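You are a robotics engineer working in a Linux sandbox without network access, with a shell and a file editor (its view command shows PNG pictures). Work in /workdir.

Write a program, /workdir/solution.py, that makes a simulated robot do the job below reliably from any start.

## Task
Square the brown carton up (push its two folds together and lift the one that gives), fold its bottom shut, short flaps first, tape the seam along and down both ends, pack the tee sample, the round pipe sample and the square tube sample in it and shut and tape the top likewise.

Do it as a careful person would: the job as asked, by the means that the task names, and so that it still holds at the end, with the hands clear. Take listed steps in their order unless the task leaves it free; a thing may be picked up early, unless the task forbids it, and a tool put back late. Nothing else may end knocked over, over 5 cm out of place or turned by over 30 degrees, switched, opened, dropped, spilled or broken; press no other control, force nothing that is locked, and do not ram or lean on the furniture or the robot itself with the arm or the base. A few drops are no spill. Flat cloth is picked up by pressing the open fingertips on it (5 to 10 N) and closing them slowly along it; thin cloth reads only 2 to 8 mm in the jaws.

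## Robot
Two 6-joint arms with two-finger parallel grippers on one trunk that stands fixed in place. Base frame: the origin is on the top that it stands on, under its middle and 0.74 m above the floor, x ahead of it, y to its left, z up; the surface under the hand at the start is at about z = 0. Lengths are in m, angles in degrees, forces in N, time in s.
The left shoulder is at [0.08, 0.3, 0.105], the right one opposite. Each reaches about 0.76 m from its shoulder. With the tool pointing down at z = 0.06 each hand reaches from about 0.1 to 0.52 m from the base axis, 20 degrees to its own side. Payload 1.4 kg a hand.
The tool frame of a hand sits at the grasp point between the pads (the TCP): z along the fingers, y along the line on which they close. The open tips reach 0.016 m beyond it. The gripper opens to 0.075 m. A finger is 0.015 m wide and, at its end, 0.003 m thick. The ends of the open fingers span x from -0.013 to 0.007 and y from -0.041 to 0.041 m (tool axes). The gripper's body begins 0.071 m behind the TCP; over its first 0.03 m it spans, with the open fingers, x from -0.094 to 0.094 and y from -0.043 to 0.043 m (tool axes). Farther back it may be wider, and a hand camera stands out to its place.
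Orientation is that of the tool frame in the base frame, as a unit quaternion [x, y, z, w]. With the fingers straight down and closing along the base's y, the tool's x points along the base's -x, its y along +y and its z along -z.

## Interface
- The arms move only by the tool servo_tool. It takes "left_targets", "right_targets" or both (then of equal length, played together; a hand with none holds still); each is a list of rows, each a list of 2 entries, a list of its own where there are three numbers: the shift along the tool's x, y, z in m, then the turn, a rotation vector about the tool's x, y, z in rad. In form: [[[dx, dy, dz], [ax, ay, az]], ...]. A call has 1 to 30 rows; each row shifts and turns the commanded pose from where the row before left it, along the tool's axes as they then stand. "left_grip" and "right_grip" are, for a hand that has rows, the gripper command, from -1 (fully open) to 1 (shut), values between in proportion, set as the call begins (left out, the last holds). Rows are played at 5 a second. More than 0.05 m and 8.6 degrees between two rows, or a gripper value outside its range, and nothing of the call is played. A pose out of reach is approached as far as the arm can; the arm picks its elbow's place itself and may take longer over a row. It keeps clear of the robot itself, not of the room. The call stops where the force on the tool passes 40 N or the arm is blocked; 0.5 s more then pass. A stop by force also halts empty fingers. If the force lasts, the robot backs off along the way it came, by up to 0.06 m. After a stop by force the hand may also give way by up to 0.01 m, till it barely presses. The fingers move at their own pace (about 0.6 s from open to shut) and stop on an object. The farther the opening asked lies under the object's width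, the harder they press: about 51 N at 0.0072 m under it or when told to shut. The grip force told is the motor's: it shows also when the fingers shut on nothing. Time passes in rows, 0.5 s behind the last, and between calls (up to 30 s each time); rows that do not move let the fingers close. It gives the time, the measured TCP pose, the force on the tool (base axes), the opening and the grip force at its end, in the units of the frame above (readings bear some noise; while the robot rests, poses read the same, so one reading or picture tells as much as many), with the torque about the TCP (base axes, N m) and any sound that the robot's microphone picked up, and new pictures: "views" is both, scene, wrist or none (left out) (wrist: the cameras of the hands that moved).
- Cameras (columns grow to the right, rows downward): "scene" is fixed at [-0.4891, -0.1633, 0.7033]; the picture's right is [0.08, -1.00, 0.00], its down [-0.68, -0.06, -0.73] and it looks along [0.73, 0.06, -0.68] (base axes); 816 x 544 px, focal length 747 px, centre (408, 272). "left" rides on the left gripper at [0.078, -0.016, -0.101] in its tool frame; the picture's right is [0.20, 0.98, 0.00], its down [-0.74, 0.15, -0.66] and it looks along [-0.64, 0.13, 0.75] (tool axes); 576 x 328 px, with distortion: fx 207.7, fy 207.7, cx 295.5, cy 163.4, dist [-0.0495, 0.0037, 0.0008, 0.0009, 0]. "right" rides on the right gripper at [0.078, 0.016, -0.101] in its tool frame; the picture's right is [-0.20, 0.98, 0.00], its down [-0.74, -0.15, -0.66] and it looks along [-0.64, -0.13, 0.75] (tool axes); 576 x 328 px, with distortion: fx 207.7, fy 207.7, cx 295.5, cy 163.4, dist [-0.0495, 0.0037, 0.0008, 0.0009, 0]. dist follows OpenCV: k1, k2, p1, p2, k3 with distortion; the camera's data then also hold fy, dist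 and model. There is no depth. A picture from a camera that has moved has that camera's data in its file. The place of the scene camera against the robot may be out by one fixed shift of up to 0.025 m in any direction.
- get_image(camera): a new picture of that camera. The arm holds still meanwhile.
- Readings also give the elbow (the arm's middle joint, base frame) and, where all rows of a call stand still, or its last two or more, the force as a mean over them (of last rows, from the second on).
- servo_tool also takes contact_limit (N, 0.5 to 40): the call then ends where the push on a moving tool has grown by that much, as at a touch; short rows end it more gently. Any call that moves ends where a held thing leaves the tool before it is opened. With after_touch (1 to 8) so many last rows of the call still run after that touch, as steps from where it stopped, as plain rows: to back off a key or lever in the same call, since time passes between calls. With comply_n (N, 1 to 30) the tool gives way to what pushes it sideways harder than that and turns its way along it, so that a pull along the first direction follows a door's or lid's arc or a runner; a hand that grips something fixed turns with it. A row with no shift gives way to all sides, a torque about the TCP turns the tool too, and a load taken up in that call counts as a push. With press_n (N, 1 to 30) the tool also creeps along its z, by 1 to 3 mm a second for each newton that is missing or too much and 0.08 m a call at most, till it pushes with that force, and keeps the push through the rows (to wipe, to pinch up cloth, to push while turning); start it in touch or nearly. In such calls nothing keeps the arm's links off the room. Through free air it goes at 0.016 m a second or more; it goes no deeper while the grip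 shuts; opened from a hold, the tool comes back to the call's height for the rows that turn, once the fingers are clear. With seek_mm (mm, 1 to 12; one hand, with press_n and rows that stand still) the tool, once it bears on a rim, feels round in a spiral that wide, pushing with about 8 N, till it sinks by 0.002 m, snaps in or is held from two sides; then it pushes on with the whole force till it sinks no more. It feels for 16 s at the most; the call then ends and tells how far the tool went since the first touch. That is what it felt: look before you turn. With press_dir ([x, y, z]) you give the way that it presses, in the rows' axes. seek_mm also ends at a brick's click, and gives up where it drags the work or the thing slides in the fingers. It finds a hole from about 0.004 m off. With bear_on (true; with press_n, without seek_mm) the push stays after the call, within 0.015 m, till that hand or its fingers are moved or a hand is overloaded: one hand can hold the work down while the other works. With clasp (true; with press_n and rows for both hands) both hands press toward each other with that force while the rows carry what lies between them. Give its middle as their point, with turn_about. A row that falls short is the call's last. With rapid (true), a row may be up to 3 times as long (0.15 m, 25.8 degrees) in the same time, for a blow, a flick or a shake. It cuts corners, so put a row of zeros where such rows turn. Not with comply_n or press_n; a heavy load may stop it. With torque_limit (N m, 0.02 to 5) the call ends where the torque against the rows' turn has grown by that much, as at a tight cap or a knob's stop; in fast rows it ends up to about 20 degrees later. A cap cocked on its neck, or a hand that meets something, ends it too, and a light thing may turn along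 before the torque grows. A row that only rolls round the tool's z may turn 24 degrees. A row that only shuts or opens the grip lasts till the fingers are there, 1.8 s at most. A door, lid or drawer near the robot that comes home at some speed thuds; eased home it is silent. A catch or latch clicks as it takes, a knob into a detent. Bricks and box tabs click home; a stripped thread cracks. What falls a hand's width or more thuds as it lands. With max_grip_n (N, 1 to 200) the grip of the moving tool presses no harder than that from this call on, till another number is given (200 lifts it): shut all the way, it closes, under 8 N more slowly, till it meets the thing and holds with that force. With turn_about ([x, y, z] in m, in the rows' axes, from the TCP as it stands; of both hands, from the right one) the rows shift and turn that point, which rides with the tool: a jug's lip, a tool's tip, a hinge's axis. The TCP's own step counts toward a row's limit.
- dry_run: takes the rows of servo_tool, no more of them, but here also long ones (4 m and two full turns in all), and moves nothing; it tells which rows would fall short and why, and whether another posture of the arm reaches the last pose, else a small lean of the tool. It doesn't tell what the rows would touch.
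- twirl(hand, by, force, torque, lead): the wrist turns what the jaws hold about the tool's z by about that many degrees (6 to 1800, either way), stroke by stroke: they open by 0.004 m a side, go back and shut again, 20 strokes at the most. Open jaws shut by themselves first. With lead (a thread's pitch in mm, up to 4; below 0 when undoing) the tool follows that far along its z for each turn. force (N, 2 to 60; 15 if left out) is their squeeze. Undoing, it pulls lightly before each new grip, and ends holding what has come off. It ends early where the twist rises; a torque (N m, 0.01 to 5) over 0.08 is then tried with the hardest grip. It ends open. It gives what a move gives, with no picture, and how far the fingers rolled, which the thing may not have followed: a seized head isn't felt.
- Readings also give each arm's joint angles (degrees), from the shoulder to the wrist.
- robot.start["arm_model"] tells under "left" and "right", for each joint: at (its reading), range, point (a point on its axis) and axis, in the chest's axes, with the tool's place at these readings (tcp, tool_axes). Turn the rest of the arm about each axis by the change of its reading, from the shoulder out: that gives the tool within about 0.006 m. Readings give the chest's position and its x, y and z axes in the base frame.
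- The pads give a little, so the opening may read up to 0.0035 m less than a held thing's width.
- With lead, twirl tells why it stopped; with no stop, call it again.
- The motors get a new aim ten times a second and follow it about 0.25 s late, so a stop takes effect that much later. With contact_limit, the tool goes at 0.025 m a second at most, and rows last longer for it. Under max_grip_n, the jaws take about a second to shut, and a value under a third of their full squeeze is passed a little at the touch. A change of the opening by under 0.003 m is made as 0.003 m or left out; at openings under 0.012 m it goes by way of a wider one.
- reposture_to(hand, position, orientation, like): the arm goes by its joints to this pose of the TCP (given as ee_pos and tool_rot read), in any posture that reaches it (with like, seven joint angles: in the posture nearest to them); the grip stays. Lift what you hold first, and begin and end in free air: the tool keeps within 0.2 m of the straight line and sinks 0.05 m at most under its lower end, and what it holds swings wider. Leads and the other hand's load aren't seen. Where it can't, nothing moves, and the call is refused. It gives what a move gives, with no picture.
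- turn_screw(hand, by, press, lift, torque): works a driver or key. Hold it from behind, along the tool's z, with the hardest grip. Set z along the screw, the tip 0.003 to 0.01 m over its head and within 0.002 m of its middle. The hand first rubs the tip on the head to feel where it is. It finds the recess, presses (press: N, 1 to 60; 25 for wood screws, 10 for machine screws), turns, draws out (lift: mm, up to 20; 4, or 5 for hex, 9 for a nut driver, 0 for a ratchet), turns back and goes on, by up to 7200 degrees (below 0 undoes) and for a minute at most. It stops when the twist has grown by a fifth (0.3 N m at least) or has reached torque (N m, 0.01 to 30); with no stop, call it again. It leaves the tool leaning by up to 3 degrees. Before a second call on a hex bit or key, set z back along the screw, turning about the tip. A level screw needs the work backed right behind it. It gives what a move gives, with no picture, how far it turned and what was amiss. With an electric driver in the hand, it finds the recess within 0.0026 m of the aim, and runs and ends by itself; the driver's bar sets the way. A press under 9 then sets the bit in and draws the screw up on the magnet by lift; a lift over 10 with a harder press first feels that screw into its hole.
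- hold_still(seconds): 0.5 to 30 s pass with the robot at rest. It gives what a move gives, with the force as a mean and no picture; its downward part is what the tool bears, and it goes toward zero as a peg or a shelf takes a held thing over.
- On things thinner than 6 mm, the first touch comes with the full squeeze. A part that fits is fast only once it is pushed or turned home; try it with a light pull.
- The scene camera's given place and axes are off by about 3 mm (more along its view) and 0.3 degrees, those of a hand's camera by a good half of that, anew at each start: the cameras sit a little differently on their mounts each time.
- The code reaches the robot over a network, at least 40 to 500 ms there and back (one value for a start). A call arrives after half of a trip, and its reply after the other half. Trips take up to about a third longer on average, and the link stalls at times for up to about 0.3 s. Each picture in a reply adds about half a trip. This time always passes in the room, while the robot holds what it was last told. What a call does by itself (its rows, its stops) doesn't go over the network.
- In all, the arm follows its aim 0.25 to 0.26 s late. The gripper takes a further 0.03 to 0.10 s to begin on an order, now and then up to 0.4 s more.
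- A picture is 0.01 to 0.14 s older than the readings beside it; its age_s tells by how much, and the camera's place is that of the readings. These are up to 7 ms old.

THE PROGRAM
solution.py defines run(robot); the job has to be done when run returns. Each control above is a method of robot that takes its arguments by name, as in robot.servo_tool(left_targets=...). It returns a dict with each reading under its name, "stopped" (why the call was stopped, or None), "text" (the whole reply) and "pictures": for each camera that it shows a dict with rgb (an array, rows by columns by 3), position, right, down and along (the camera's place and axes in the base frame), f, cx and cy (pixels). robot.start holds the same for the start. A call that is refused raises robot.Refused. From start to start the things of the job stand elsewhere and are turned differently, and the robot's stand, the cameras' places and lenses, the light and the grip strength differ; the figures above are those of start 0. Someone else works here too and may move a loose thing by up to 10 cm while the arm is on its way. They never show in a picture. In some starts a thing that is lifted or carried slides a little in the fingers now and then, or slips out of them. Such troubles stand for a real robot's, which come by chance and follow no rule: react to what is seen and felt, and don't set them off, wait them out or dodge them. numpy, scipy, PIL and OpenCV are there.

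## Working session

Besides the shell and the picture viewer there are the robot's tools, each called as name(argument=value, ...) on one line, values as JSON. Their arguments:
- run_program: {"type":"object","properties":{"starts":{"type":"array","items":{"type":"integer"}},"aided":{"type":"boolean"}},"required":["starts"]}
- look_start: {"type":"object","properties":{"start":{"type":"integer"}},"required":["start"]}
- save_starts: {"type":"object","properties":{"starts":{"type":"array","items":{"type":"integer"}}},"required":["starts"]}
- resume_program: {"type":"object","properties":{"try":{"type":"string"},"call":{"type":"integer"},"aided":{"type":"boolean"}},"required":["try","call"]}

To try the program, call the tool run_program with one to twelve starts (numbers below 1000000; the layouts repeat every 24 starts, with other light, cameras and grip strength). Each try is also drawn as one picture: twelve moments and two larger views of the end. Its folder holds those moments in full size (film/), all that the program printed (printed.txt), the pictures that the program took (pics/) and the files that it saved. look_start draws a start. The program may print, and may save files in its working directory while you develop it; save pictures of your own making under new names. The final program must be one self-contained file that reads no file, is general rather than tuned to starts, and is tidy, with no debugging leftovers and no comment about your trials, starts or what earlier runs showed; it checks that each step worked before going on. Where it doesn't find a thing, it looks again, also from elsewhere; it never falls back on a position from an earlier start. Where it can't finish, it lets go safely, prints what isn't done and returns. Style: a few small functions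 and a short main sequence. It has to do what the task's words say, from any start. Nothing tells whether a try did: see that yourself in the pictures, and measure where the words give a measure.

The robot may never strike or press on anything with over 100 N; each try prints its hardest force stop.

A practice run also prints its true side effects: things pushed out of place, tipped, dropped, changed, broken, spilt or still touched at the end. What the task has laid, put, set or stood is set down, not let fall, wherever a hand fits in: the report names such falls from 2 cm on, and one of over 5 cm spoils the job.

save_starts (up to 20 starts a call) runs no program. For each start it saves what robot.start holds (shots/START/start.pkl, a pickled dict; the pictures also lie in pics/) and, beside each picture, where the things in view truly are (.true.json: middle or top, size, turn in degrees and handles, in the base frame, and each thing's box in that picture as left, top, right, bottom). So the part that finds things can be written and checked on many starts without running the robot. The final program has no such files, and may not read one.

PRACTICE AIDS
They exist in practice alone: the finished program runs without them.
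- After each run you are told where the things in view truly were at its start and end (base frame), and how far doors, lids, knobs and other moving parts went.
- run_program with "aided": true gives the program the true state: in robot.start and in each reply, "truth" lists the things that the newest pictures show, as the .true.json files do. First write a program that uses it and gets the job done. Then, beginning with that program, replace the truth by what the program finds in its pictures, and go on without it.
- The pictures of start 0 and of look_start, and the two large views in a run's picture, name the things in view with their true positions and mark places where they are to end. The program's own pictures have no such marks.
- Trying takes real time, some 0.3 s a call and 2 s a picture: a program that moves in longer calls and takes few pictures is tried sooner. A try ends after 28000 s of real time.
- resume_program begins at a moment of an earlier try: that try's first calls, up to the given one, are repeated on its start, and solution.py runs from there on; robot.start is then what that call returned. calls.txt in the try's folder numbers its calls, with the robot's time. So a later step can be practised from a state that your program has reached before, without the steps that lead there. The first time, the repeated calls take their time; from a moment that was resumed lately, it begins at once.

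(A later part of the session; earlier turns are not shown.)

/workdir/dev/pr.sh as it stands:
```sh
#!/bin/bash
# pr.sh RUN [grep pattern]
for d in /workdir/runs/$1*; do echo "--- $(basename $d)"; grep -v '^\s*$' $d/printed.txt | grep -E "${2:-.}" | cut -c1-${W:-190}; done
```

```bash
cd /workdir && cat src/g_square.py src/h_flaps.py
```

```text
# ---------------------------------------------------------------- squaring the carton up and turning it over

def fold(angle):
    """The fold that rises, in the frame of the lying carton."""
    return V(LONG, 0, WALL) + ry(-angle)[..., 0] * 2 * SHORT


def upright_tip(C, p, tilt, out=28, at=END):
    """Shut fingers with their flat toward -x, the hand leaning toward +x by tilt and toward -y by out."""
    return C @ T(p, ry(tilt) @ rx(out) @ pointing(0, 90, -90)) @ T(-at)


def anchor(C, z=0):
    return tip(C, (-.117, 0, z), -18, 52, -90)


PAW = V(.002, .0375, .016)      # the end of one of the open fingers


def astride(C, angle, up=0, off=0):
    """Open fingers astride the rising fold, one on the roof and one behind the wall."""
    behind = max(0, WALL / np.sin(rad(angle)) - .014 / np.tan(rad(angle))) + off
    return upright_tip(C, fold(angle) + V(behind - .0728, 0, WALL + .001 + up), 14, 18, PAW)


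def finger(C, x, y, head, pitch, z=.012):
    return tip(C, V(x, y, z), head, pitch, -90)


def squaring_room(b, x, y, yaw):
    """How much room the carton has there to rise and lean over, and both hands to work on it."""
    C, loose = flat(x, y, yaw), movable(b)
    swept = np.array([fold(a) * (1, 0, up) + V(-back, y, 0) for a in (2, 30, 60, 90, 115, 135) for up in (.5, 1)
                      for back in np.linspace(0, .22, 5) for y in (-.126, -.06, .126)])
    right = [upright_tip(C, (.28, 0, .03), 28), upright_tip(C, fold(50), -2), astride(C, 90), astride(C, 137)]
    return np.min([clearance(b, xf(C, swept), loose), b.fit(R, right, loose),
                   b.fit(L, [anchor(C @ T(-X * .02), .02), finger(C, -.085, .04, -10, 60)], loose),
                   b.fit(L, [anchor(C)], loose, force=C[..., :3, 0] * 22 - Z * 19) + .015], 0)


def drag(b, goal):
    """Slides the flat carton to the goal under a fingertip of each hand."""
    def room(h, *x):
        return b.fit(h, [finger(C, *x, z) for C in (b.carton.pose, goal) for z in (.01, .05)], ('carton', 'arm'))

    def plan():
        for h, usual in ((L, (-.06, .02, 0, 75)), (R, (.1, .03, 0, 98))):
            spots[h] = choose(lambda *x: room(h, *x), usual, (.04, .06, 40, 23), .02)
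        return {h: finger(b.carton.pose, *spots[h], .05) for h in BASE}

    spots = {}
    approach(b, b.carton, plan, {L: 0, R: 0})
    C = b.carton.pose
    for h in BASE:
        b.goal[h] = b.touch(h, finger(C, *spots[h]))
        b.press(h, -4 * Z)
    paths = {h: [M @ inv(C) @ b.goal[h] for M in line(C, goal, .012, 3)] for h in BASE}
    b.push = {h: [(unit((paths[h][-1] - b.goal[h])[:3, 3]) * 2 - 4 * Z, END)] for h in BASE}
    b.follow(paths, .006, 3)
    b.relax(L, R)
    b.moves({h: shift(b.pose(h), Z * .04) for h in BASE})
    b.carton = see(b, b.carton.but(goal))


def push_folds(b, height):
    """Pushes the two folds of the flat carton together and lifts the right one, which gives."""
    approach(b, b.carton, lambda: {L: anchor(b.carton.pose @ T(-X * .008), .04),
                                   R: upright_tip(b.carton.pose, (.28, 0, .03), 28)}, {L: 0, R: 0})
    C = b.carton.pose
    u = C[:3, 0]
    b.move(L, anchor(C, .02))
    b.settle(L)
    b.goal[L] = b.touch(L, anchor(C, .004))
    b.press(L, -14 * Z)
    z = xf(b.touch(R, upright_tip(C, (.28, 0, 0), 28)), END)[2] + height
    b.move(R, upright_tip(C, (.28, 0, z + .006), 28))
    b.move(R, upright_tip(C, (.27, 0, z), 28))
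    b.settle(R)
    b.move(R, upright_tip(C, (.25, 0, z), 28), .005)
    for angle, force in ((2, 5), (2, 10), (2, 16), (2, 22), (2, 28), (5, 28), (8, 28), (11, 26), (15, 24), (20, 20),
                         (28, 16), (38, 12), (50, 9), (62, 7), (76, 5), (90, 4)):
        b.push = {L: [(u * force * .8 - Z * max(14, force * .7), END)],
                  R: [(C[:3, :3] @ unit(V(-LONG, 0, WALL) - fold(angle)) * force, END)]}
        p = fold(angle) - fold(2) + V(.25 + .01 * min(1, (angle - 2) / 30), 0, z)
        b.play({R: line(b.goal[R], upright_tip(C, p, np.clip(32 - .6 * angle, -3, 28)), .006), L: [b.goal[L]] * 2})
    b.hold(20)
    b.relax(R)
    b.play({R: [upright_tip(C, fold(a) + V(.0003 * (90 - a), 0, 0), -3) for a in range(86, 14, -4)]})
    b.nudge(R, u * .02 + Z * .03)
    b.relax(L)
    b.nudge(L, Z * .03 - u * .01)
    b.carton = see(b, *[b.carton.but(angle=a) for a in (40, 25, 55, 2)])


def lean_over(b):
    """Leans the half open carton over to the other side and holds it there, so that it springs back to square."""
    approach(b, b.carton, lambda: {L: anchor(b.carton.pose @ T(-X * .008), .03),
                                   R: astride(b.carton.pose, b.carton.x[3], .035, .015)}, {L: 0, R: .075})
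    C, now = b.carton.pose, b.carton.x[3]
    u = C[:3, 0]

    def lean(steps):
        for a, along, down in steps:
            if a > now:
                b.push[R] = [(-u * along, PAW * (1, -1, 1)), (-Z * down, PAW)]
                b.move(R, astride(C, a, .003 * (not down)), .008)

    b.goal[L] = b.touch(L, anchor(C, .004))
    b.press(L, u * 3 - Z * 6)
    b.move(R, astride(C, now, .004, .012), .008)
    b.settle(R)
    lean([(now + 5, 2, 0), (55, 3, 0), (70, 3, 0), (82, 3, 2), (89, 3, 9), (93, 2, 19)])
    b.relax(L)
    b.nudge(L, (Z - u) * .02)
    note(b, b.carton.but(angle=93))
    withdraw(b, L)
    lean([(102, 0, 16), (115, 0, 9), (130, 0, 5), (138, 0, 4)])
    b.hold(30)
    b.hold(25)
    b.relax(R)
    b.play({R: [astride(C, a, .005) for a in range(134, 76, -4)]})
    b.nudge(R, u * .012 + Z * .008)
    b.carton = see(b, *[b.carton.but(angle=a) for a in (90, 75, 55)])


def square_up(b, place):
    enough = squaring_room(b, *place[:2, 3], yaw_of(place)) - .008
    for height in (.009, .008, .011, .007, .009):
        for _ in range(3):
            if b.carton.x[3] < 12 and (squaring_room(b, *b.carton.x[:3]) < enough
                                       or (V(*dist(b.carton.pose, place)) > (.025, 6)).any()):
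                drag(b, place)
        if b.carton.x[3] < 12:
            push_folds(b, height)
    for _ in range(3):
        if 12 < b.carton.x[3] < 85:
            lean_over(b)
    if not 83 < b.carton.x[3] < 100:
        raise Trouble('the carton is not square')


SIDE = {L: -1, R: 1}


def pin(h, F, off, *angles):
    """A fingertip on an end wall; F lies midway between the two walls."""
    return tip(F, X * SIDE[h] * (LONG + WALL + .001 + off), *angles)


def pin_room(b, h, way, angles, skip):
    """How well a hand that points so fits on the end wall all along the way, with only its tip touching."""
    poses = [pin(h, way[0], .025, *angles)] + [pin(h, F, 0, *angles) for F in way]
    return np.minimum(b.fit(h, poses, skip, force=way[0][..., :3, 0] * -6 * SIDE[h]),
                      skim(h, pointing(*angles), X * SIDE[h]) / 800)


def clasp(b, course, force):
    """Holds the carton between a fingertip on each end wall, and takes their middle through the frames of course()."""
    def plan():
        way = course()
        for h, usual in ((L, (0, 20, 0)), (R, (135, 25, 0))):
            angles[h] = choose(lambda *x: pin_room(b, h, way, x, ('carton', 'arm')), usual, (45, 40, 180), .02)
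        print('#pins', {h: (I(a), round(float(pin_room(b, h, way, a, ('carton', 'arm'))), 3)) for h, a in angles.items()})
        return {h: pin(h, way[0], .025, *angles[h]) for h in BASE}

    angles = {}
    approach(b, b.carton, plan, {L: 0, R: 0})
    way = course()
    b.moves({h: pin(h, way[0], .015, *angles[h]) for h in BASE})
    b.settle(L, R)
    b.moves({h: pin(h, way[0], 0, *angles[h]) for h in BASE}, .008)
    for F, G in zip([way[0]] + way, way):
        b.push = {h: [(-SIDE[h] * G[:3, 0] * force, END)] for h in BASE}
        b.play({h: [pin(h, M, 0, *angles[h]) for M in line(F, G, .008, 2) + [G] * 2] for h in BASE})
        b.say('pin', L, R)
        if norm(xf(b.pose(L), END) - xf(b.pose(R), END)) < 2 * LONG - .02:
            break
    b.relax(L, R)
    b.hold(2)
    b.moves({h: pin(h, G, .025, *angles[h]) for h in BASE}, .008)


def slide(b, goal, within=(.012, 4)):
    """Slides the open carton to the goal. The fingers press a little aslant, so that it stays square."""
    def course():
        c = b.carton
        F = T(Z * max(c.height - .02, .07), rz((c.x[3] - 90) / 3)) if c.height else T(ry(-c.x[3])[:, 0] * .05, ry(-3))
        return [M @ F for M in (c.pose, lerp(c.pose, goal, .5), goal)]

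    for _ in range(3):
        if (V(*dist(b.carton.pose, goal)) > within).any():
            clasp(b, course, 3.5)
            b.carton = see(b, b.carton.but(goal))


def nip(C, angle, slant, x, off=0):
    """Jaws on the near edge of the lying carton's roof, coming in aslant from the left."""
    return C @ T(fold(angle) + V(x - LONG, -.107 - off, WALL / 2), rz(-slant) @ frame(Y, -X)) @ T(Z * -off)


def tipped(C, angle):
    """The lying carton's frame when it has been tipped away from the robot and still touches the bench."""
    return C @ T(Z * (.126 * np.sin(rad(angle)) + .079 * np.cos(rad(angle))), rx(-angle)) @ T(Z * -.079)


def nip_room(b, C, slant, x, skip):
    poses = [nip(C, 90, slant, x, .028)] + [nip(tipped(C, a), 90, slant, x) for a in (0, 30)]
    corner = xf(inv(nip(T(), 90, slant, x)), (-.112, -.1215, .156))[..., 0]
    return np.minimum(b.fit(L, poses, skip, .04), corner - .001)


def tipping_place(b, near):
    """Where the lying carton has room and the left hand gets at its roof."""
    def room(x, y, yaw, *grasp):
        C, corners = flat(x, y, yaw), grid(np.linspace(-.114, .114, 7), (-.126, .126), (0, .08, .16))
        return np.minimum(clearance(b, xf(C, corners), movable(b)), nip_room(b, C, *grasp, movable(b)))

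    return flat(*choose(room, (*near[:2, 3], yaw_of(near), 55, -.04), (.12, .2, 45, 20, .06), .014)[:3])


def stand_up(b, goal):
    """Takes the lying carton by its near flap and stands it at the goal, bottom up."""
    def plan():
        grasp[:] = choose(lambda *x: nip_room(b, b.carton.pose, *x, ('carton', 'arm')), (58, -.04), (20, .06), .02)
        return {L: nip(b.carton.pose, b.carton.x[3], *grasp, .03)}

    grasp = np.zeros(2)
    withdraw(b, R)
    approach(b, b.carton, plan, {L: .04})
    c = b.carton
    b.move(L, plan()[L])
    b.settle(L)
    b.move(L, nip(c.pose, c.x[3], *grasp), .01)
    b.settle(L)
    b.grip(L, 1)
    b.say('nip', L)
    b.press(L, Z * -2.5)
    b.follow({L: [nip(c.pose, a, *grasp) for a in np.arange(c.x[3], 108, 2)]}, .01, 2)
    b.say('lean', L)
    b.relax(L)
    b.play({L: [nip(c.pose, a, *grasp) for a in range(106, 90, -2)]})
    b.say('back', L)
    b.push[L] = [(Z * 1.2, Z * .09)]
    way = [shift(tipped(lerp(c.pose, goal, (a / 90) ** 2), a), Z * min(a / 1500, .01)) for a in range(2, 91, 2)]
    b.play({L: [nip(C, 92, *grasp) for C in way]})
    b.settle(L)
    b.say('over', L)
    b.relax(L)
    b.nudge(L, Z * -.012, .003)
    b.say('down', L)
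    b.grip(L, jaws(.03))
    b.move(L, nip(tipped(goal, 90), 92, *grasp, .03), .01)
    b.carton = see(b, c.but(goal, 88, height=.127), c, c.but(goal))


# ---------------------------------------------------------------- folding the flaps

RIGHT, FAR, LEFT, NEAR = range(4)


def spot(c, i, angle, reach=.057, along=0):
    """A frame on the outside of upper flap i (or of its wall): x out of the card, z away from the hinge."""
    return c.poses(c.x)[i] @ T(V(WALL / 2, 0, HINGE[i]), ry(-angle)) @ T((WALL / 2, along, reach))


def poke(c, F, off, angles, at=END):
    """The tool pose that has this point of the fingers over the spot F."""
    return T(xf(F, X * off), c.pose[:3, :3] @ pointing(*angles)) @ T(-at)


def finger_way(b, h, i, end, along, usual, span, gap=0):
    """Gives the pose of a finger on flap i for any angle, such that the hand clears the flaps on either side."""
    c, start = b.carton, b.carton.x[4 + i]
    beside = [part for k, part in enumerate(c.solids(c.x)) if (k - i) % 2 and k % 4 != LEFT]

    def pose(angle, off, x):
        return poke(c, spot(c, i, angle, along=along), off, x, END + Y * gap / 2)

    def room(*x):
        poses = [pose(start, .02, x)] + [pose(a, 0, x) for a in np.linspace(start, end, 4)]
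        return np.minimum(b.fit(h, poses, ('carton', 'arm'), gap, beside),
                          skim(h, poses[0][..., :3, :3], spot(c, i, end)[:3, 0]) / 800 + .02)

    best = choose(room, usual, span, .015)
    print('#way', h, I(best), round(float(room(*best)), 3))
    return lambda angle, off=0: pose(angle, off, best)


def backstop(b, h, i, along, usual, others):
    """Gives the pose of a fingertip by wall i, clear of the other hand at these poses."""
    c = b.carton
    F = spot(c, i, 0, -.016, along)

    def room(*x):
        poses = [poke(c, F, off, x) for off in (0, .02)]
        return np.min([b.fit(h, poses, ('carton', 'arm'), force=-7 * F[:3, 0]),
                       b.apart(h, ik(h, poses[0])[0], others, 0), skim(h, poses[0][..., :3, :3], F[:3, 0]) / 800], 0)

    best = choose(room, usual, (45, 40, 150), .015)
    print('#stop', h, I(best), round(float(room(*best)), 3))
    return lambda off: poke(c, F, off, best)


def bend(b, h, i, way, end, force, answer, firm, gap=0):
    """Folds flap i under a finger and holds it till the crease has set. The other hand meets the force with answer."""
    c, other, start = b.carton, OTHER[h], b.carton.x[4 + i]
    b.move(h, way(start), .008)
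    angles = np.linspace(start, end, int((end - start) / 14) + 2)
    for a, z in zip(angles, angles[1:]):
        F = -spot(c, i, min(z, 120))[:3, 0] * force * min(1, .35 + (z - start) / 60)
        b.push = {h: [(F, END + Y * gap / 2)], other: [(answer(F), END)]}
        b.follow({h: [way(k) for k in np.linspace(a, z, 4)[1:]], **({other: [b.goal[other]]} if firm else {})}, .006, 2)
        b.say(f'{z:.0f}', h, other)
    for _ in range(2):
        b.hold(28)
    b.say('held', h)
    rest = end - (47 if i in (LEFT, RIGHT) else 39)
    b.relax(*((L, R) if firm else (h,)))
    b.play({h: [way(a) for a in np.arange(end, rest - 12, -4)] + [way(rest - 12, .015)], other: [b.goal[other]]})
    return rest


def check_flap(b, i, *angles):
    """Looks where the carton is now and at which of these angles flap i stands."""
    upper = b.carton.x[4:]
    b.carton = see(b, *[b.carton.but(upper=np.where(np.arange(4) == i, a, upper)) for a in (*angles, upper[i])])


def fold_against(b, h, i, wall, end, force, along, usual, span, gap=0):
    """Folds flap i with one hand while a fingertip of the other backs the carton up at this wall."""
    other, start = OTHER[h], b.carton.x[4 + i]
    stance = {LEFT: (0, 10, 0), RIGHT: (135, 25, 0), NEAR: (90, 42, 0)}[wall]

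    def plan():
        way = finger_way(b, h, i, end, along, usual, span, gap)
        behind = -along if wall == NEAR else np.clip((b.carton.x[3] - 90) * .0014, -.014, .014)
        stop = backstop(b, other, wall, behind, stance, [way(a) for a in np.linspace(start, end, 4)])
        ways[:] = way, stop
        return {other: stop(.02), h: way(start, .02)}

    ways = []
    approach(b, b.carton, plan, {h: gap, other: 0})
    bring(b, plan())
    b.settle(L, R)
    (way, stop), out = ways, spot(b.carton, wall, 0)[:3, 0]
    b.move(other, stop(.001), .008)
    rest = bend(b, h, i, way, end, force, lambda F: -out * .8 * max(0, F @ out), True, gap)
    b.move(other, stop(.02), .01)
    check_flap(b, i, rest, rest - 25)


def on_top(c, x, y, z, head=0, pitch=48):
    """Fingers on the shut flaps."""
    return tip(c.pose, V(x, y, c.height + HINGE[FAR] + WALL / 2 + .003 + z), head, pitch, 0)


def fold_near_flap(b):
    """The left hand holds the carton down by its far flap while the right one folds the near flap."""
    def plan():
        ways[:] = [finger_way(b, R, NEAR, 90, 0, (75, 38, 0), (40, 30, 150))]
        return {L: on_top(b.carton, -.035, .035, .065), R: ways[0](b.carton.x[4 + NEAR], .02)}

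    ways = []
    approach(b, b.carton, plan, {L: 0, R: 0})
    bring(b, plan())
    b.settle(L, R)
    c = b.carton
    for z, force in ((.035, 0), (.02, 4), (.008, 8), (0, 13), (0, 18)):
        b.push[L] = [(-Z * force, END)]
        b.move(L, on_top(c, -.035, .032, z), .005)
    b.say('down', L)
    rest = bend(b, R, NEAR, ways[0], 92, 10, lambda F: F * (-.6, -.6, 0) - 18 * Z, False)
    b.relax(L)
    b.move(L, on_top(c, -.035, .035, .065), .006)
    check_flap(b, NEAR, rest, rest - 25)


def shut(b):
    """Folds the upper flaps in. The short ones go first, and well past flat, since they spring back."""
    for _ in range(12):
        slide(b, b.station, (.025, 7))
        flaps = b.carton.x[4:]
        if flaps[LEFT] < 35:
            fold_against(b, L, LEFT, RIGHT, 110, 6.5, 0, (0, 38, 0), (20, 12, 20))
        elif flaps[RIGHT] < 80:
            fold_against(b, R, RIGHT, LEFT, 150, 7, 0, (40, 72, 20), (60, 25, 180))
        elif flaps[LEFT] < 80:
            fold_against(b, R, LEFT, LEFT, 150, 7, 0, (107, 76, 90), (60, 25, 180))
        elif flaps[FAR] < 38:
            fold_against(b, L, FAR, NEAR, 92, 10, .03, (0, 40, 0), (10, 22, 10), .04)
        elif flaps[NEAR] < 38:
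            fold_near_flap(b)
        else:
            return
    raise Trouble('the flaps do not stay folded')
```

resume_program(try="068_start12", call=174, aided=true)

```text
start 12: the program ran to its end; ended at 401 s after 79 calls; force stops 0; side effects: none; picture: runs/073_start12/film.png
truly, at the start (base frame, m): tee sample middle [0.763, -0.298, 0.018], turned 95.0 degrees; brown carton inside top [0.145, -0.155, 0.079], turned -72.0 degrees; round pipe sample middle [0.749, -0.124, 0.019], turned 77.0 degrees; square tube sample middle [0.68, -0.454, 0.015], turned -110.0 degrees; brown carton back top flap middle [0.318, -0.257, 0.011], turned to 0.0 degrees (shut 90.0, open 0.0); brown carton back wall middle [0.233, -0.284, 0.011], turned to 178.0 degrees (shut 90.0, open 0.0); red tape gun middle [0.471, -0.48, 0.029], turned 50.0 degrees; leaflet middle [0.466, 0.017, 0.133], turned -43.0 degrees; brown carton front top flap middle [0.273, -0.114, 0.002], turned to 0.0 degrees (shut 90.0, open 0.0); brown carton back bottom flap middle [0.149, -0.311, 0.011], turned to 0.0 degrees (shut 90.0, open 0.0); brown carton left top flap middle [0.258, -0.082, 0.008], turned to 0.0 degrees (shut 90.0, open 0.0); brown carton left wall middle [0.177, -0.108, 0.008], turned to 2.0 degrees (shut 90.0, open 0.0); brown carton front bottom flap middle [0.103, -0.168, 0.002], turned to 0.0 degrees (shut 90.0, open 0.0); brown carton left bottom flap middle [0.096, -0.133, 0.008], turned to 0.0 degrees (shut 90.0, open 0.0)
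truly, at the end (base frame, m): brown carton middle [0.219, -0.284, 0.127], turned -20.0 degrees; tee sample middle [0.763, -0.298, 0.018], turned 95.0 degrees; brown carton inside top [0.246, -0.212, 0.171], turned -20.0 degrees; round pipe sample middle [0.749, -0.124, 0.019], turned 77.0 degrees; square tube sample middle [0.68, -0.454, 0.015], turned -110.0 degrees; brown carton left wall middle [0.168, -0.189, 0.127], turned to 65.4 degrees (shut 90.0, open 0.0); brown carton right bottom flap middle [0.377, -0.268, 0.211], turned to 0.1 degrees (shut 90.0, open 0.0); brown carton right wall middle [0.377, -0.268, 0.127], turned to 65.4 degrees (shut 90.0, open 0.0); brown carton left top flap middle [0.169, -0.19, 0.042], turned to 1.0 degrees (shut 90.0, open 0.0); brown carton left bottom flap middle [0.169, -0.19, 0.211], turned to 1.1 degrees (shut 90.0, open 0.0); brown carton right top flap middle [0.377, -0.268, 0.042], turned to -0.0 degrees (shut 90.0, open 0.0); brown carton back bottom flap middle [0.326, -0.175, 0.215], turned to 1.5 degrees (shut 90.0, open 0.0); brown carton back wall middle [0.326, -0.174, 0.127], turned to 114.6 degrees (shut 90.0, open 0.0); brown carton front top flap middle [0.219, -0.284, 0.038], turned to 0.0 degrees (shut 90.0, open 0.0); brown carton front bottom flap middle [0.219, -0.284, 0.215], turned to -0.6 degrees (shut 90.0, open 0.0); brown carton back top flap middle [0.326, -0.173, 0.038], turned to -0.4 degrees (shut 90.0, open 0.0)
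truly, parts that move: brown carton back top flap turns from 90 (shut) to 0 (open) degrees: 0 at the start, -0.5 to 0 on the way, -0.4 at the end; brown carton back wall turns from 90 (shut) to 0 (open) degrees: 178 at the start, 76.6 to 178 on the way, 114.6 at the end; brown carton front top flap turns from 90 (shut) to 0 (open) degrees: 0 at the start, 0 to 0.7 on the way, 0 at the end; brown carton back bottom flap turns from 90 (shut) to 0 (open) degrees: 0 at the start, -1.7 to 1.9 on the way, 1.5 at the end; brown carton left top flap turns from 90 (shut) to 0 (open) degrees: 0 at the start, 0 to 1 on the way, 1 at the end; brown carton left wall turns from 90 (shut) to 0 (open) degrees: 2 at the start, 2 to 103.4 on the way, 65.4 at the end; brown carton front bottom flap turns from 90 (shut) to 0 (open) degrees: 0 at the start, -0.6 to 0.4 on the way, -0.6 at the end; brown carton left bottom flap turns from 90 (shut) to 0 (open) degrees: 0 at the start, 0 to 5.4 on the way, 1.1 at the end
```

```bash
cd /workdir && dev/pr.sh 073 | sed -E 's/ a\([-0-9,]+\)//g; s/ g0 / /g; s/ T[-0-9?\/]+ / /' | cut -c1-260; cat dev/harness.py; cat dev/hist.py
```

```text
--- 073_start12
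turn (312,-255) -97
#pins {'left': ('(18,37,-67)', 0.021), 'right': ('(140,28,39)', 0.018)}
#179 find carton 3v 0.81 (265,-184,-66,93,1,-1,1,0)  err (-1,0)(0,0)
#184 pin |l p(212,-67,56) e(1,-1,3) F(-3,9,-1) |r p(306,-297,65) e(-2,2,0) F(4,-7,-1) W92.5 C(265,-181,79)(-66,0,0)
#185 pin |l p(267,-92,55) e(0,0,1) F(-6,9,-1) |r p(296,-340,65) e(-3,3,0) F(3,-8,0) W92.5 C(287,-216,79)(-82,0,0)
#186 pin |l p(325,-128,58) e(1,-2,5) F(-6,8,0) |r p(287,-373,65) e(-3,3,0) F(2,-8,0) W92.5 C(313,-251,79)(-98,0,0)
#191 find carton 3v 0.83 (312,-255,-98,93,1,-2,1,-1)  err (0,0)(0,1)
== slid @191 t290 W92.4 C(313,-251,79)(-98,0,0)
   dry every row is in reach
#198 find carton 3v 0.82 (312,-260,-97,94,1,-2,1,-1)  err (0,-5)(1,2)
#206 nip |l p(213,-201,161) e(1,0,5) F(-1,3,0) g3 W91.7 C(313,-251,80)(-98,0,0)
#208 lean |l p(216,-172,154) e(0,-2,3) F(-1,-4,1) g3 W103.4 B0/-0/0/1 C(315,-237,76)(-97,0,0)
#209 back |l p(211,-203,159) e(0,3,3) F(0,8,2) g3 W91.7 C(314,-251,79)(-97,0,0)
#214 over |l p(340,-119,243) e(-2,0,0) F(0,0,-3) g3 W89.1 B0/-0/0/-2 C(299,-187,130)(-50,0,-88)
#215 down |l p(341,-120,236) e(-2,-1,5) F(3,-6,9) g3 W88.1 C(298,-188,127)(-50,0,-90)
#220 find carton 3v 0.75 (298,-189,-50,92,1,0,0,0) err (0,0)(0,0)
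== stood @220 t337 W88.1 C(298,-188,127)(-50,0,-90)
#way left (0,50,2) 0.007
#stop right (119,29,22) 0.004
#225 find carton 3v 0.78 (296,-188,-50,91,1,0,0,1)  err (-2,1)(0,-1)
#way left (-1,50,1) 0.007
#stop right (118,28,21) 0.003
#234 14 |l p(231,-106,243) e(5,-2,0) F(-2,8,-7) |r p(364,-285,167) e(-2,2,0) F(4,-6,1) W68.7 B5/-0/0/0 C(273,-214,127)(-31,0,-90)
#236 27 |l p(236,-121,241) e(2,-7,3) F(-3,9,-6) |r p(363,-284,167) e(-3,3,1) F(3,-6,0) W57.9 B5/-0/-0/0 C(271,-217,127)(-29,0,-90)
#237 41 |l p(238,-127,232) e(-3,-4,0) F(-5,9,-3) |r p(363,-284,167) e(-3,3,1) F(0,-1,-3) W52.7 B4/-0/-1/-0 C(271,-218,127)(-27,0,-90)
#239 55 |l p(244,-121,206) e(-3,9,-15) F(-2,3,1) |r p(365,-285,167) e(-1,2,1) F(-2,1,-3) W51.3 B2/-0/-1/0 C(273,-221,127)(-25,0,-90)
#241 69 |l p(247,-133,207) e(-4,3,-3) F(-2,-1,4) |r p(370,-289,167) e(4,-2,1) F(0,0,-1) W49.4 B2/-0/-1/0 C(276,-226,127)(-24,0,-90)
#243 82 |l p(250,-138,191) e(-3,1,-5) F(-1,-4,6) |r p(371,-291,166) e(5,-4,0) F(-2,4,-3) W45.5 B1/-0/-1/1 C(279,-231,127)(-21,0,-90)
#244 96 |l p(250,-137,183) e(-4,2,0) F(0,-7,8) |r p(369,-291,167) e(3,-3,0) F(-3,6,-3) W44.6 B1/-0/-1/2 C(280,-232,126)(-20,0,-90)
#245 110 |l p(249,-135,174) e(-3,2,4) F(1,-6,7) |r p(369,-290,167) e(3,-3,0) F(0,2,-1) W44.0 B1/-0/-1/2 C(280,-232,126)(-20,0,-90)
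#247 held |l p(250,-136,173) e(-3,1,4) F(-1,-4,7) W43.8 B1/-0/-1/2 C(280,-232,126)(-20,0,-90)
#252 find carton 3v 0.88 (272,-230,-21,113,1,1,0,1) g2 err (-1,-2)(0,-1)
#pins {'left': ('(-4,23,-12)', 0.02), 'right': ('(110,43,-169)', -0.009)}
TROUBLE the right hand cannot reach there ['job:1722', 'shut:1594', 'slide:1405', 'clasp:1380', 'approach:1098', 'bring:1072']
== end @253 t401 W65.4 B1/0/-1/2 C(273,-229,127)(-20,0,-90)

# ---- development harness (not part of the final program)
import pickle,time,base64,zlib,traceback
np.set_printoptions(precision=4,suppress=True,linewidth=200)
def I(v): return '('+','.join(str(int(round(x))) for x in v)+')'
MM=V(1000,1000,1)
def pack(o):
    if isinstance(o,Thing): return ('THING',type(o).__name__,{k:pack(v) for k,v in o.__dict__.items() if k not in('shapes',)})
    if isinstance(o,dict): return {k:pack(v) for k,v in o.items()}
    if isinstance(o,list): return [pack(v) for v in o]
    if isinstance(o,tuple) and o and isinstance(o[0],Thing): return [pack(v) for v in o]
    return o
def unpack(o):
    if isinstance(o,tuple) and len(o)==3 and isinstance(o[0],str) and o[0]=='THING': t=globals()[o[1]].__new__(globals()[o[1]]);t.__dict__.update(unpack(o[2]));return t
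    if isinstance(o,dict): return {k:unpack(v) for k,v in o.items()}
    if isinstance(o,list): return [unpack(v) for v in o]
    return o
class Dev(Job):
    def __init__(s,robot,state=None):
        Job.__init__(s,robot);s.n=0;s.truth={};s._log=[];s._views=[];s._marks={}
        if state: state.pop('r',0);state.pop('seen',0);s.__dict__.update(unpack(state));BASE.update({h:BUILT[h]+s.fix[SLOT[h]+6:][:3] for h in BASE})
        if s.held: s.held=(s.samples.get(s.held[0].name,s.gun),s.held[1])
        s.note(s.now)
    def note(s,r):
        if 'truth' not in r and 'time' not in r: return
        s._seen={t['name']:t for t in r.get('truth',[]) or []};s.truth.update(s._seen)
    def snap(s):
        d=pack({k:v for k,v in s.__dict__.items() if k not in('robot','now') and not k.startswith('_')})
        d['seen']=s._seen;d['r']={k:v for k,v in s.now.items() if k not in('pictures','truth','text')};return pickle.loads(pickle.dumps(d))
    def mark(s,name): s._marks[name]=s.snap();print(f'== {name} @{s.n} t{s.now["time"]:.0f}',carton_state(s))
    def call(s,control,**a):
        r=Job.call(s,control,**a);s.n+=1;s.note(r)
        msg=[l for l in r.get('text','').split('\n') if 'out of reach' in l or 'stopped' in l or 'sound' in l or 'heard' in l]
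        if control=='dry_run' and ('short by' in r['text'] or not hasattr(s,'_dry')): s._dry=1;print('   dry',r['text'][:200].replace('\n',' '));msg=0
        if msg: print(f'   >>#{s.n}',[l[:40]+'..'+l[-110:] if len(l)>160 else l for l in msg])
        s._log.append(pickle.loads(pickle.dumps(dict(n=s.n,seen=s._seen,r={k:v for k,v in s.now.items() if k not in('pictures','truth','text')},goal=s.goal,fix=s.fix,push=s.push))));return r
    def view(s,name,picture):
        v=Job.view(s,name,picture);v.n=s.n
        if SAVE: s._views.append((s.n,name,dict(picture,rgb=cv2.imencode('.png',picture['rgb'])[1]),dict(s.snap(),bare=0,inland=0)))
        return v
    def play(s,paths,grips=(),**o):
        for h,p in paths.items():
            q,m=ik(h,p)
            if m.min()<0: print('! reach',h,I(q[m.argmin()]),round(m.min(),1),int(m.argmin()),len(p))
            keep=s.load[h];s.load[h]=keep[:0];c=s.room(h,q,skip=[k for k in s.solids if k not in('leaflet','wall')]+['arm'],tips=.05).min();s.load[h]=keep
            if c<-.005: print(f'! room #{s.n}',h,round(c,3))
        Job.play(s,paths,grips)
    def force(s,h): return np.array(s.now.get(h+'_mean force',s.now[h+'_wrist_force']))
    def say(s,tag,*hs):
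        print(f'#{s.n} {tag}',*[f'|{h[0]} p{I(s.pose(h)[:3,3]*1000)} e{I((s.pose(h)-s.goal[h])[:3,3]*1000)} a{I(deg(rotvec(s.pose(h)[:3,:3]@s.goal[h][:3,:3].T)))} F{I(s.force(h))} g{s.gap(h)*1000:.0f}' for h in hs],carton_state(s))
SAVE=True
def part(b,n): return b._seen.get(('brown carton '+n).strip())
def W(b):
    for k in('left','right','back'):
        t=part(b,k+' wall')
        if t: return 180-t['now'] if k=='back' else t['now']
    return 90
def cpose(b):
    """true pose of the carton: origin mid of the walls, x to the right wall, y to the top, z to the back wall"""
    w=rad(W(b));s=V(np.cos(w),0,np.sin(w));n=V(s[2],0,-s[0])
    Q={'left wall':(V(-.11,0,0)-n*.002,n),'right wall':(V(.11,0,0)+n*.002,-n),'back wall':(s*.075+V(0,0,.002),V(0,0,-1)),'':(-s*.075-V(0,0,.002),V(0,0,1))};P={k:v[0] for k,v in Q.items()}
    for w,(p,n) in Q.items():
        w=w.split(' ')[0] or 'front'
        for e,k in(('top',1),('bottom',-1)):
            t=part(b,f'{w} {e} flap')
            if t: a=rad(t['now']);P[f'{w} {e} flap']=p+n*.0375*np.sin(a)+V(0,k*((.0465 if w in('left','right') else .0505)+.0375*np.cos(a)),0)
    K=[k for k in P if part(b,k)]
    if len(K)<3: return None
    A=np.array([P[k] for k in K],float);B=np.array([part(b,k)['centre'] for k in K])
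    r=Rotation.align_vectors(B-B.mean(0),A-A.mean(0))[0].as_matrix();return T(B.mean(0)-r@A.mean(0),r)
def carton_state(b):
    if 'MOCK' in globals() or not b._seen: return ''
    g=lambda n:(f"{part(b,n)['now']:.0f}" if part(b,n) else '?');o=f'W{W(b):.1f}'
    for e in('bottom','top'):
        f='/'.join(g(f'{w} {e} flap') for w in('left','right','front','back'))
        if f.strip('-0?/'): o+=' '+e[0].upper()+f
    M=cpose(b)
    if M is not None: o+=f" C{I(M[:3,3]*1000)}{I(Rotation.from_matrix(M[:3,:3]).as_euler('ZYX',degrees=True))}"
    return o
def true_x(b,t):
    if t.name=='carton':
        M=cpose(b)
        if M is None: return None
        w=W(b) if (M[2,2]>.7 or M[2,1]>.7) else 180-W(b)
        p=M[:3,3]-(0 if t.height else M[:3,0]*.075*np.cos(rad(w)));return V(*p[:2],yaw_of(M),w)
    k=[v for n,v in b._seen.items() if t.name in n and not t.name=='carton']
    return V(*k[0]['centre'][:2],k[0].get('yaw',0)) if k else None
_find=find
def find(b,ts,views,*a,**k):
    t0=time.time();ok=t=_find(b,ts,views,*a,**k)
    if not ok: print(f'#{b.n} NOT FOUND {ts[0].name} {len(views)}v');return ok
    x=true_x(b,t)
    if VERB: print(f'#{b.n} find {t.name} {len(views)}v {t.share:.2f} {I(t.x*np.r_[MM,[1]*(len(t.x)-3)]) if t.name=="carton" else I(t.x*MM)}',f'g{ts.index(t)}'*(len(ts)>1),'' if x is None else f'err {I((t.x[:2]-x[:2])*1000)}{I(wrap(t.x[2:len(x)]-x[2:],180))}')
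    return ok
VERB=True
def run(robot):
    st=None
    if 'STATES' in globals():
        S=[pickle.loads(zlib.decompress(base64.b64decode(x))) for x in STATES];st=min(S,key=lambda s:abs(s['r']['time']-robot.start['time'])+norm(np.subtract(s['r']['right_ee_pos'],robot.start['right_ee_pos'])))
    b=Dev(robot,st)
    try: job(b)
    except Trouble as e: print('TROUBLE',e,[f'{f.name}:{f.lineno}' for f in traceback.extract_tb(e.__traceback__)][1:-1])
    except Exception: print(traceback.format_exc())
    b.mark('end');pickle.dump({'log':b._log,'views':b._views,'marks':b._marks},open('log.pkl','wb'));print('\n'+' '*2500)
_identify=identify
def identify(b,p,views):
    _identify(b,p,views);print('#ID',I(p*1000),[(k[:3],round(float(t.share),2),I(t.x*MM)) for k,t in b.samples.items()])
# hist.py RUN a b [lr] : state per call, tips in the true carton frame
exec(open('/workdir/dev/vis.py').read())
lg=load(sys.argv[1])['log'];a,z=int(sys.argv[2]),int(sys.argv[3]);hs=[h for h in BASE if h[0] in (sys.argv[4] if len(sys.argv)>4 else 'lr')];last=None
for e in lg:
    if a<=e['n']<=z:
        b=Dev(Still(e['r']));b.fix=e['fix'];BASE.update({h:BUILT[h]+b.fix[SLOT[h]+6:][:3] for h in BASE});b._seen=e['seen'];M=cpose(b) if b._seen else None
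        if M is not None and M[2,1]<-.7: M=M@T(axes=rx(90))
        elif M is not None and M[2,1]>.7: M=M@T(axes=rx(-90))
        o=''.join(f" |{h[0]} {'t'+I(xf(inv(M)@b.pose(h),END)*1000) if M is not None else I(b.pose(h)[:3,3]*1000)} e{I((np.eye(3) if M is None else M[:3,:3].T)@(b.pose(h)-e['goal'][h])[:3,3]*1000)} F{I((np.eye(3) if M is None else M[:3,:3].T)@b.force(h))} g{b.gap(h)*1000:.0f}" for h in hs)
        s=carton_state(b).replace('T1/-0/?/0','')
        k=(e['r']['time'])
        if k!=last: print(e['n'],o,s)
        last=k
```

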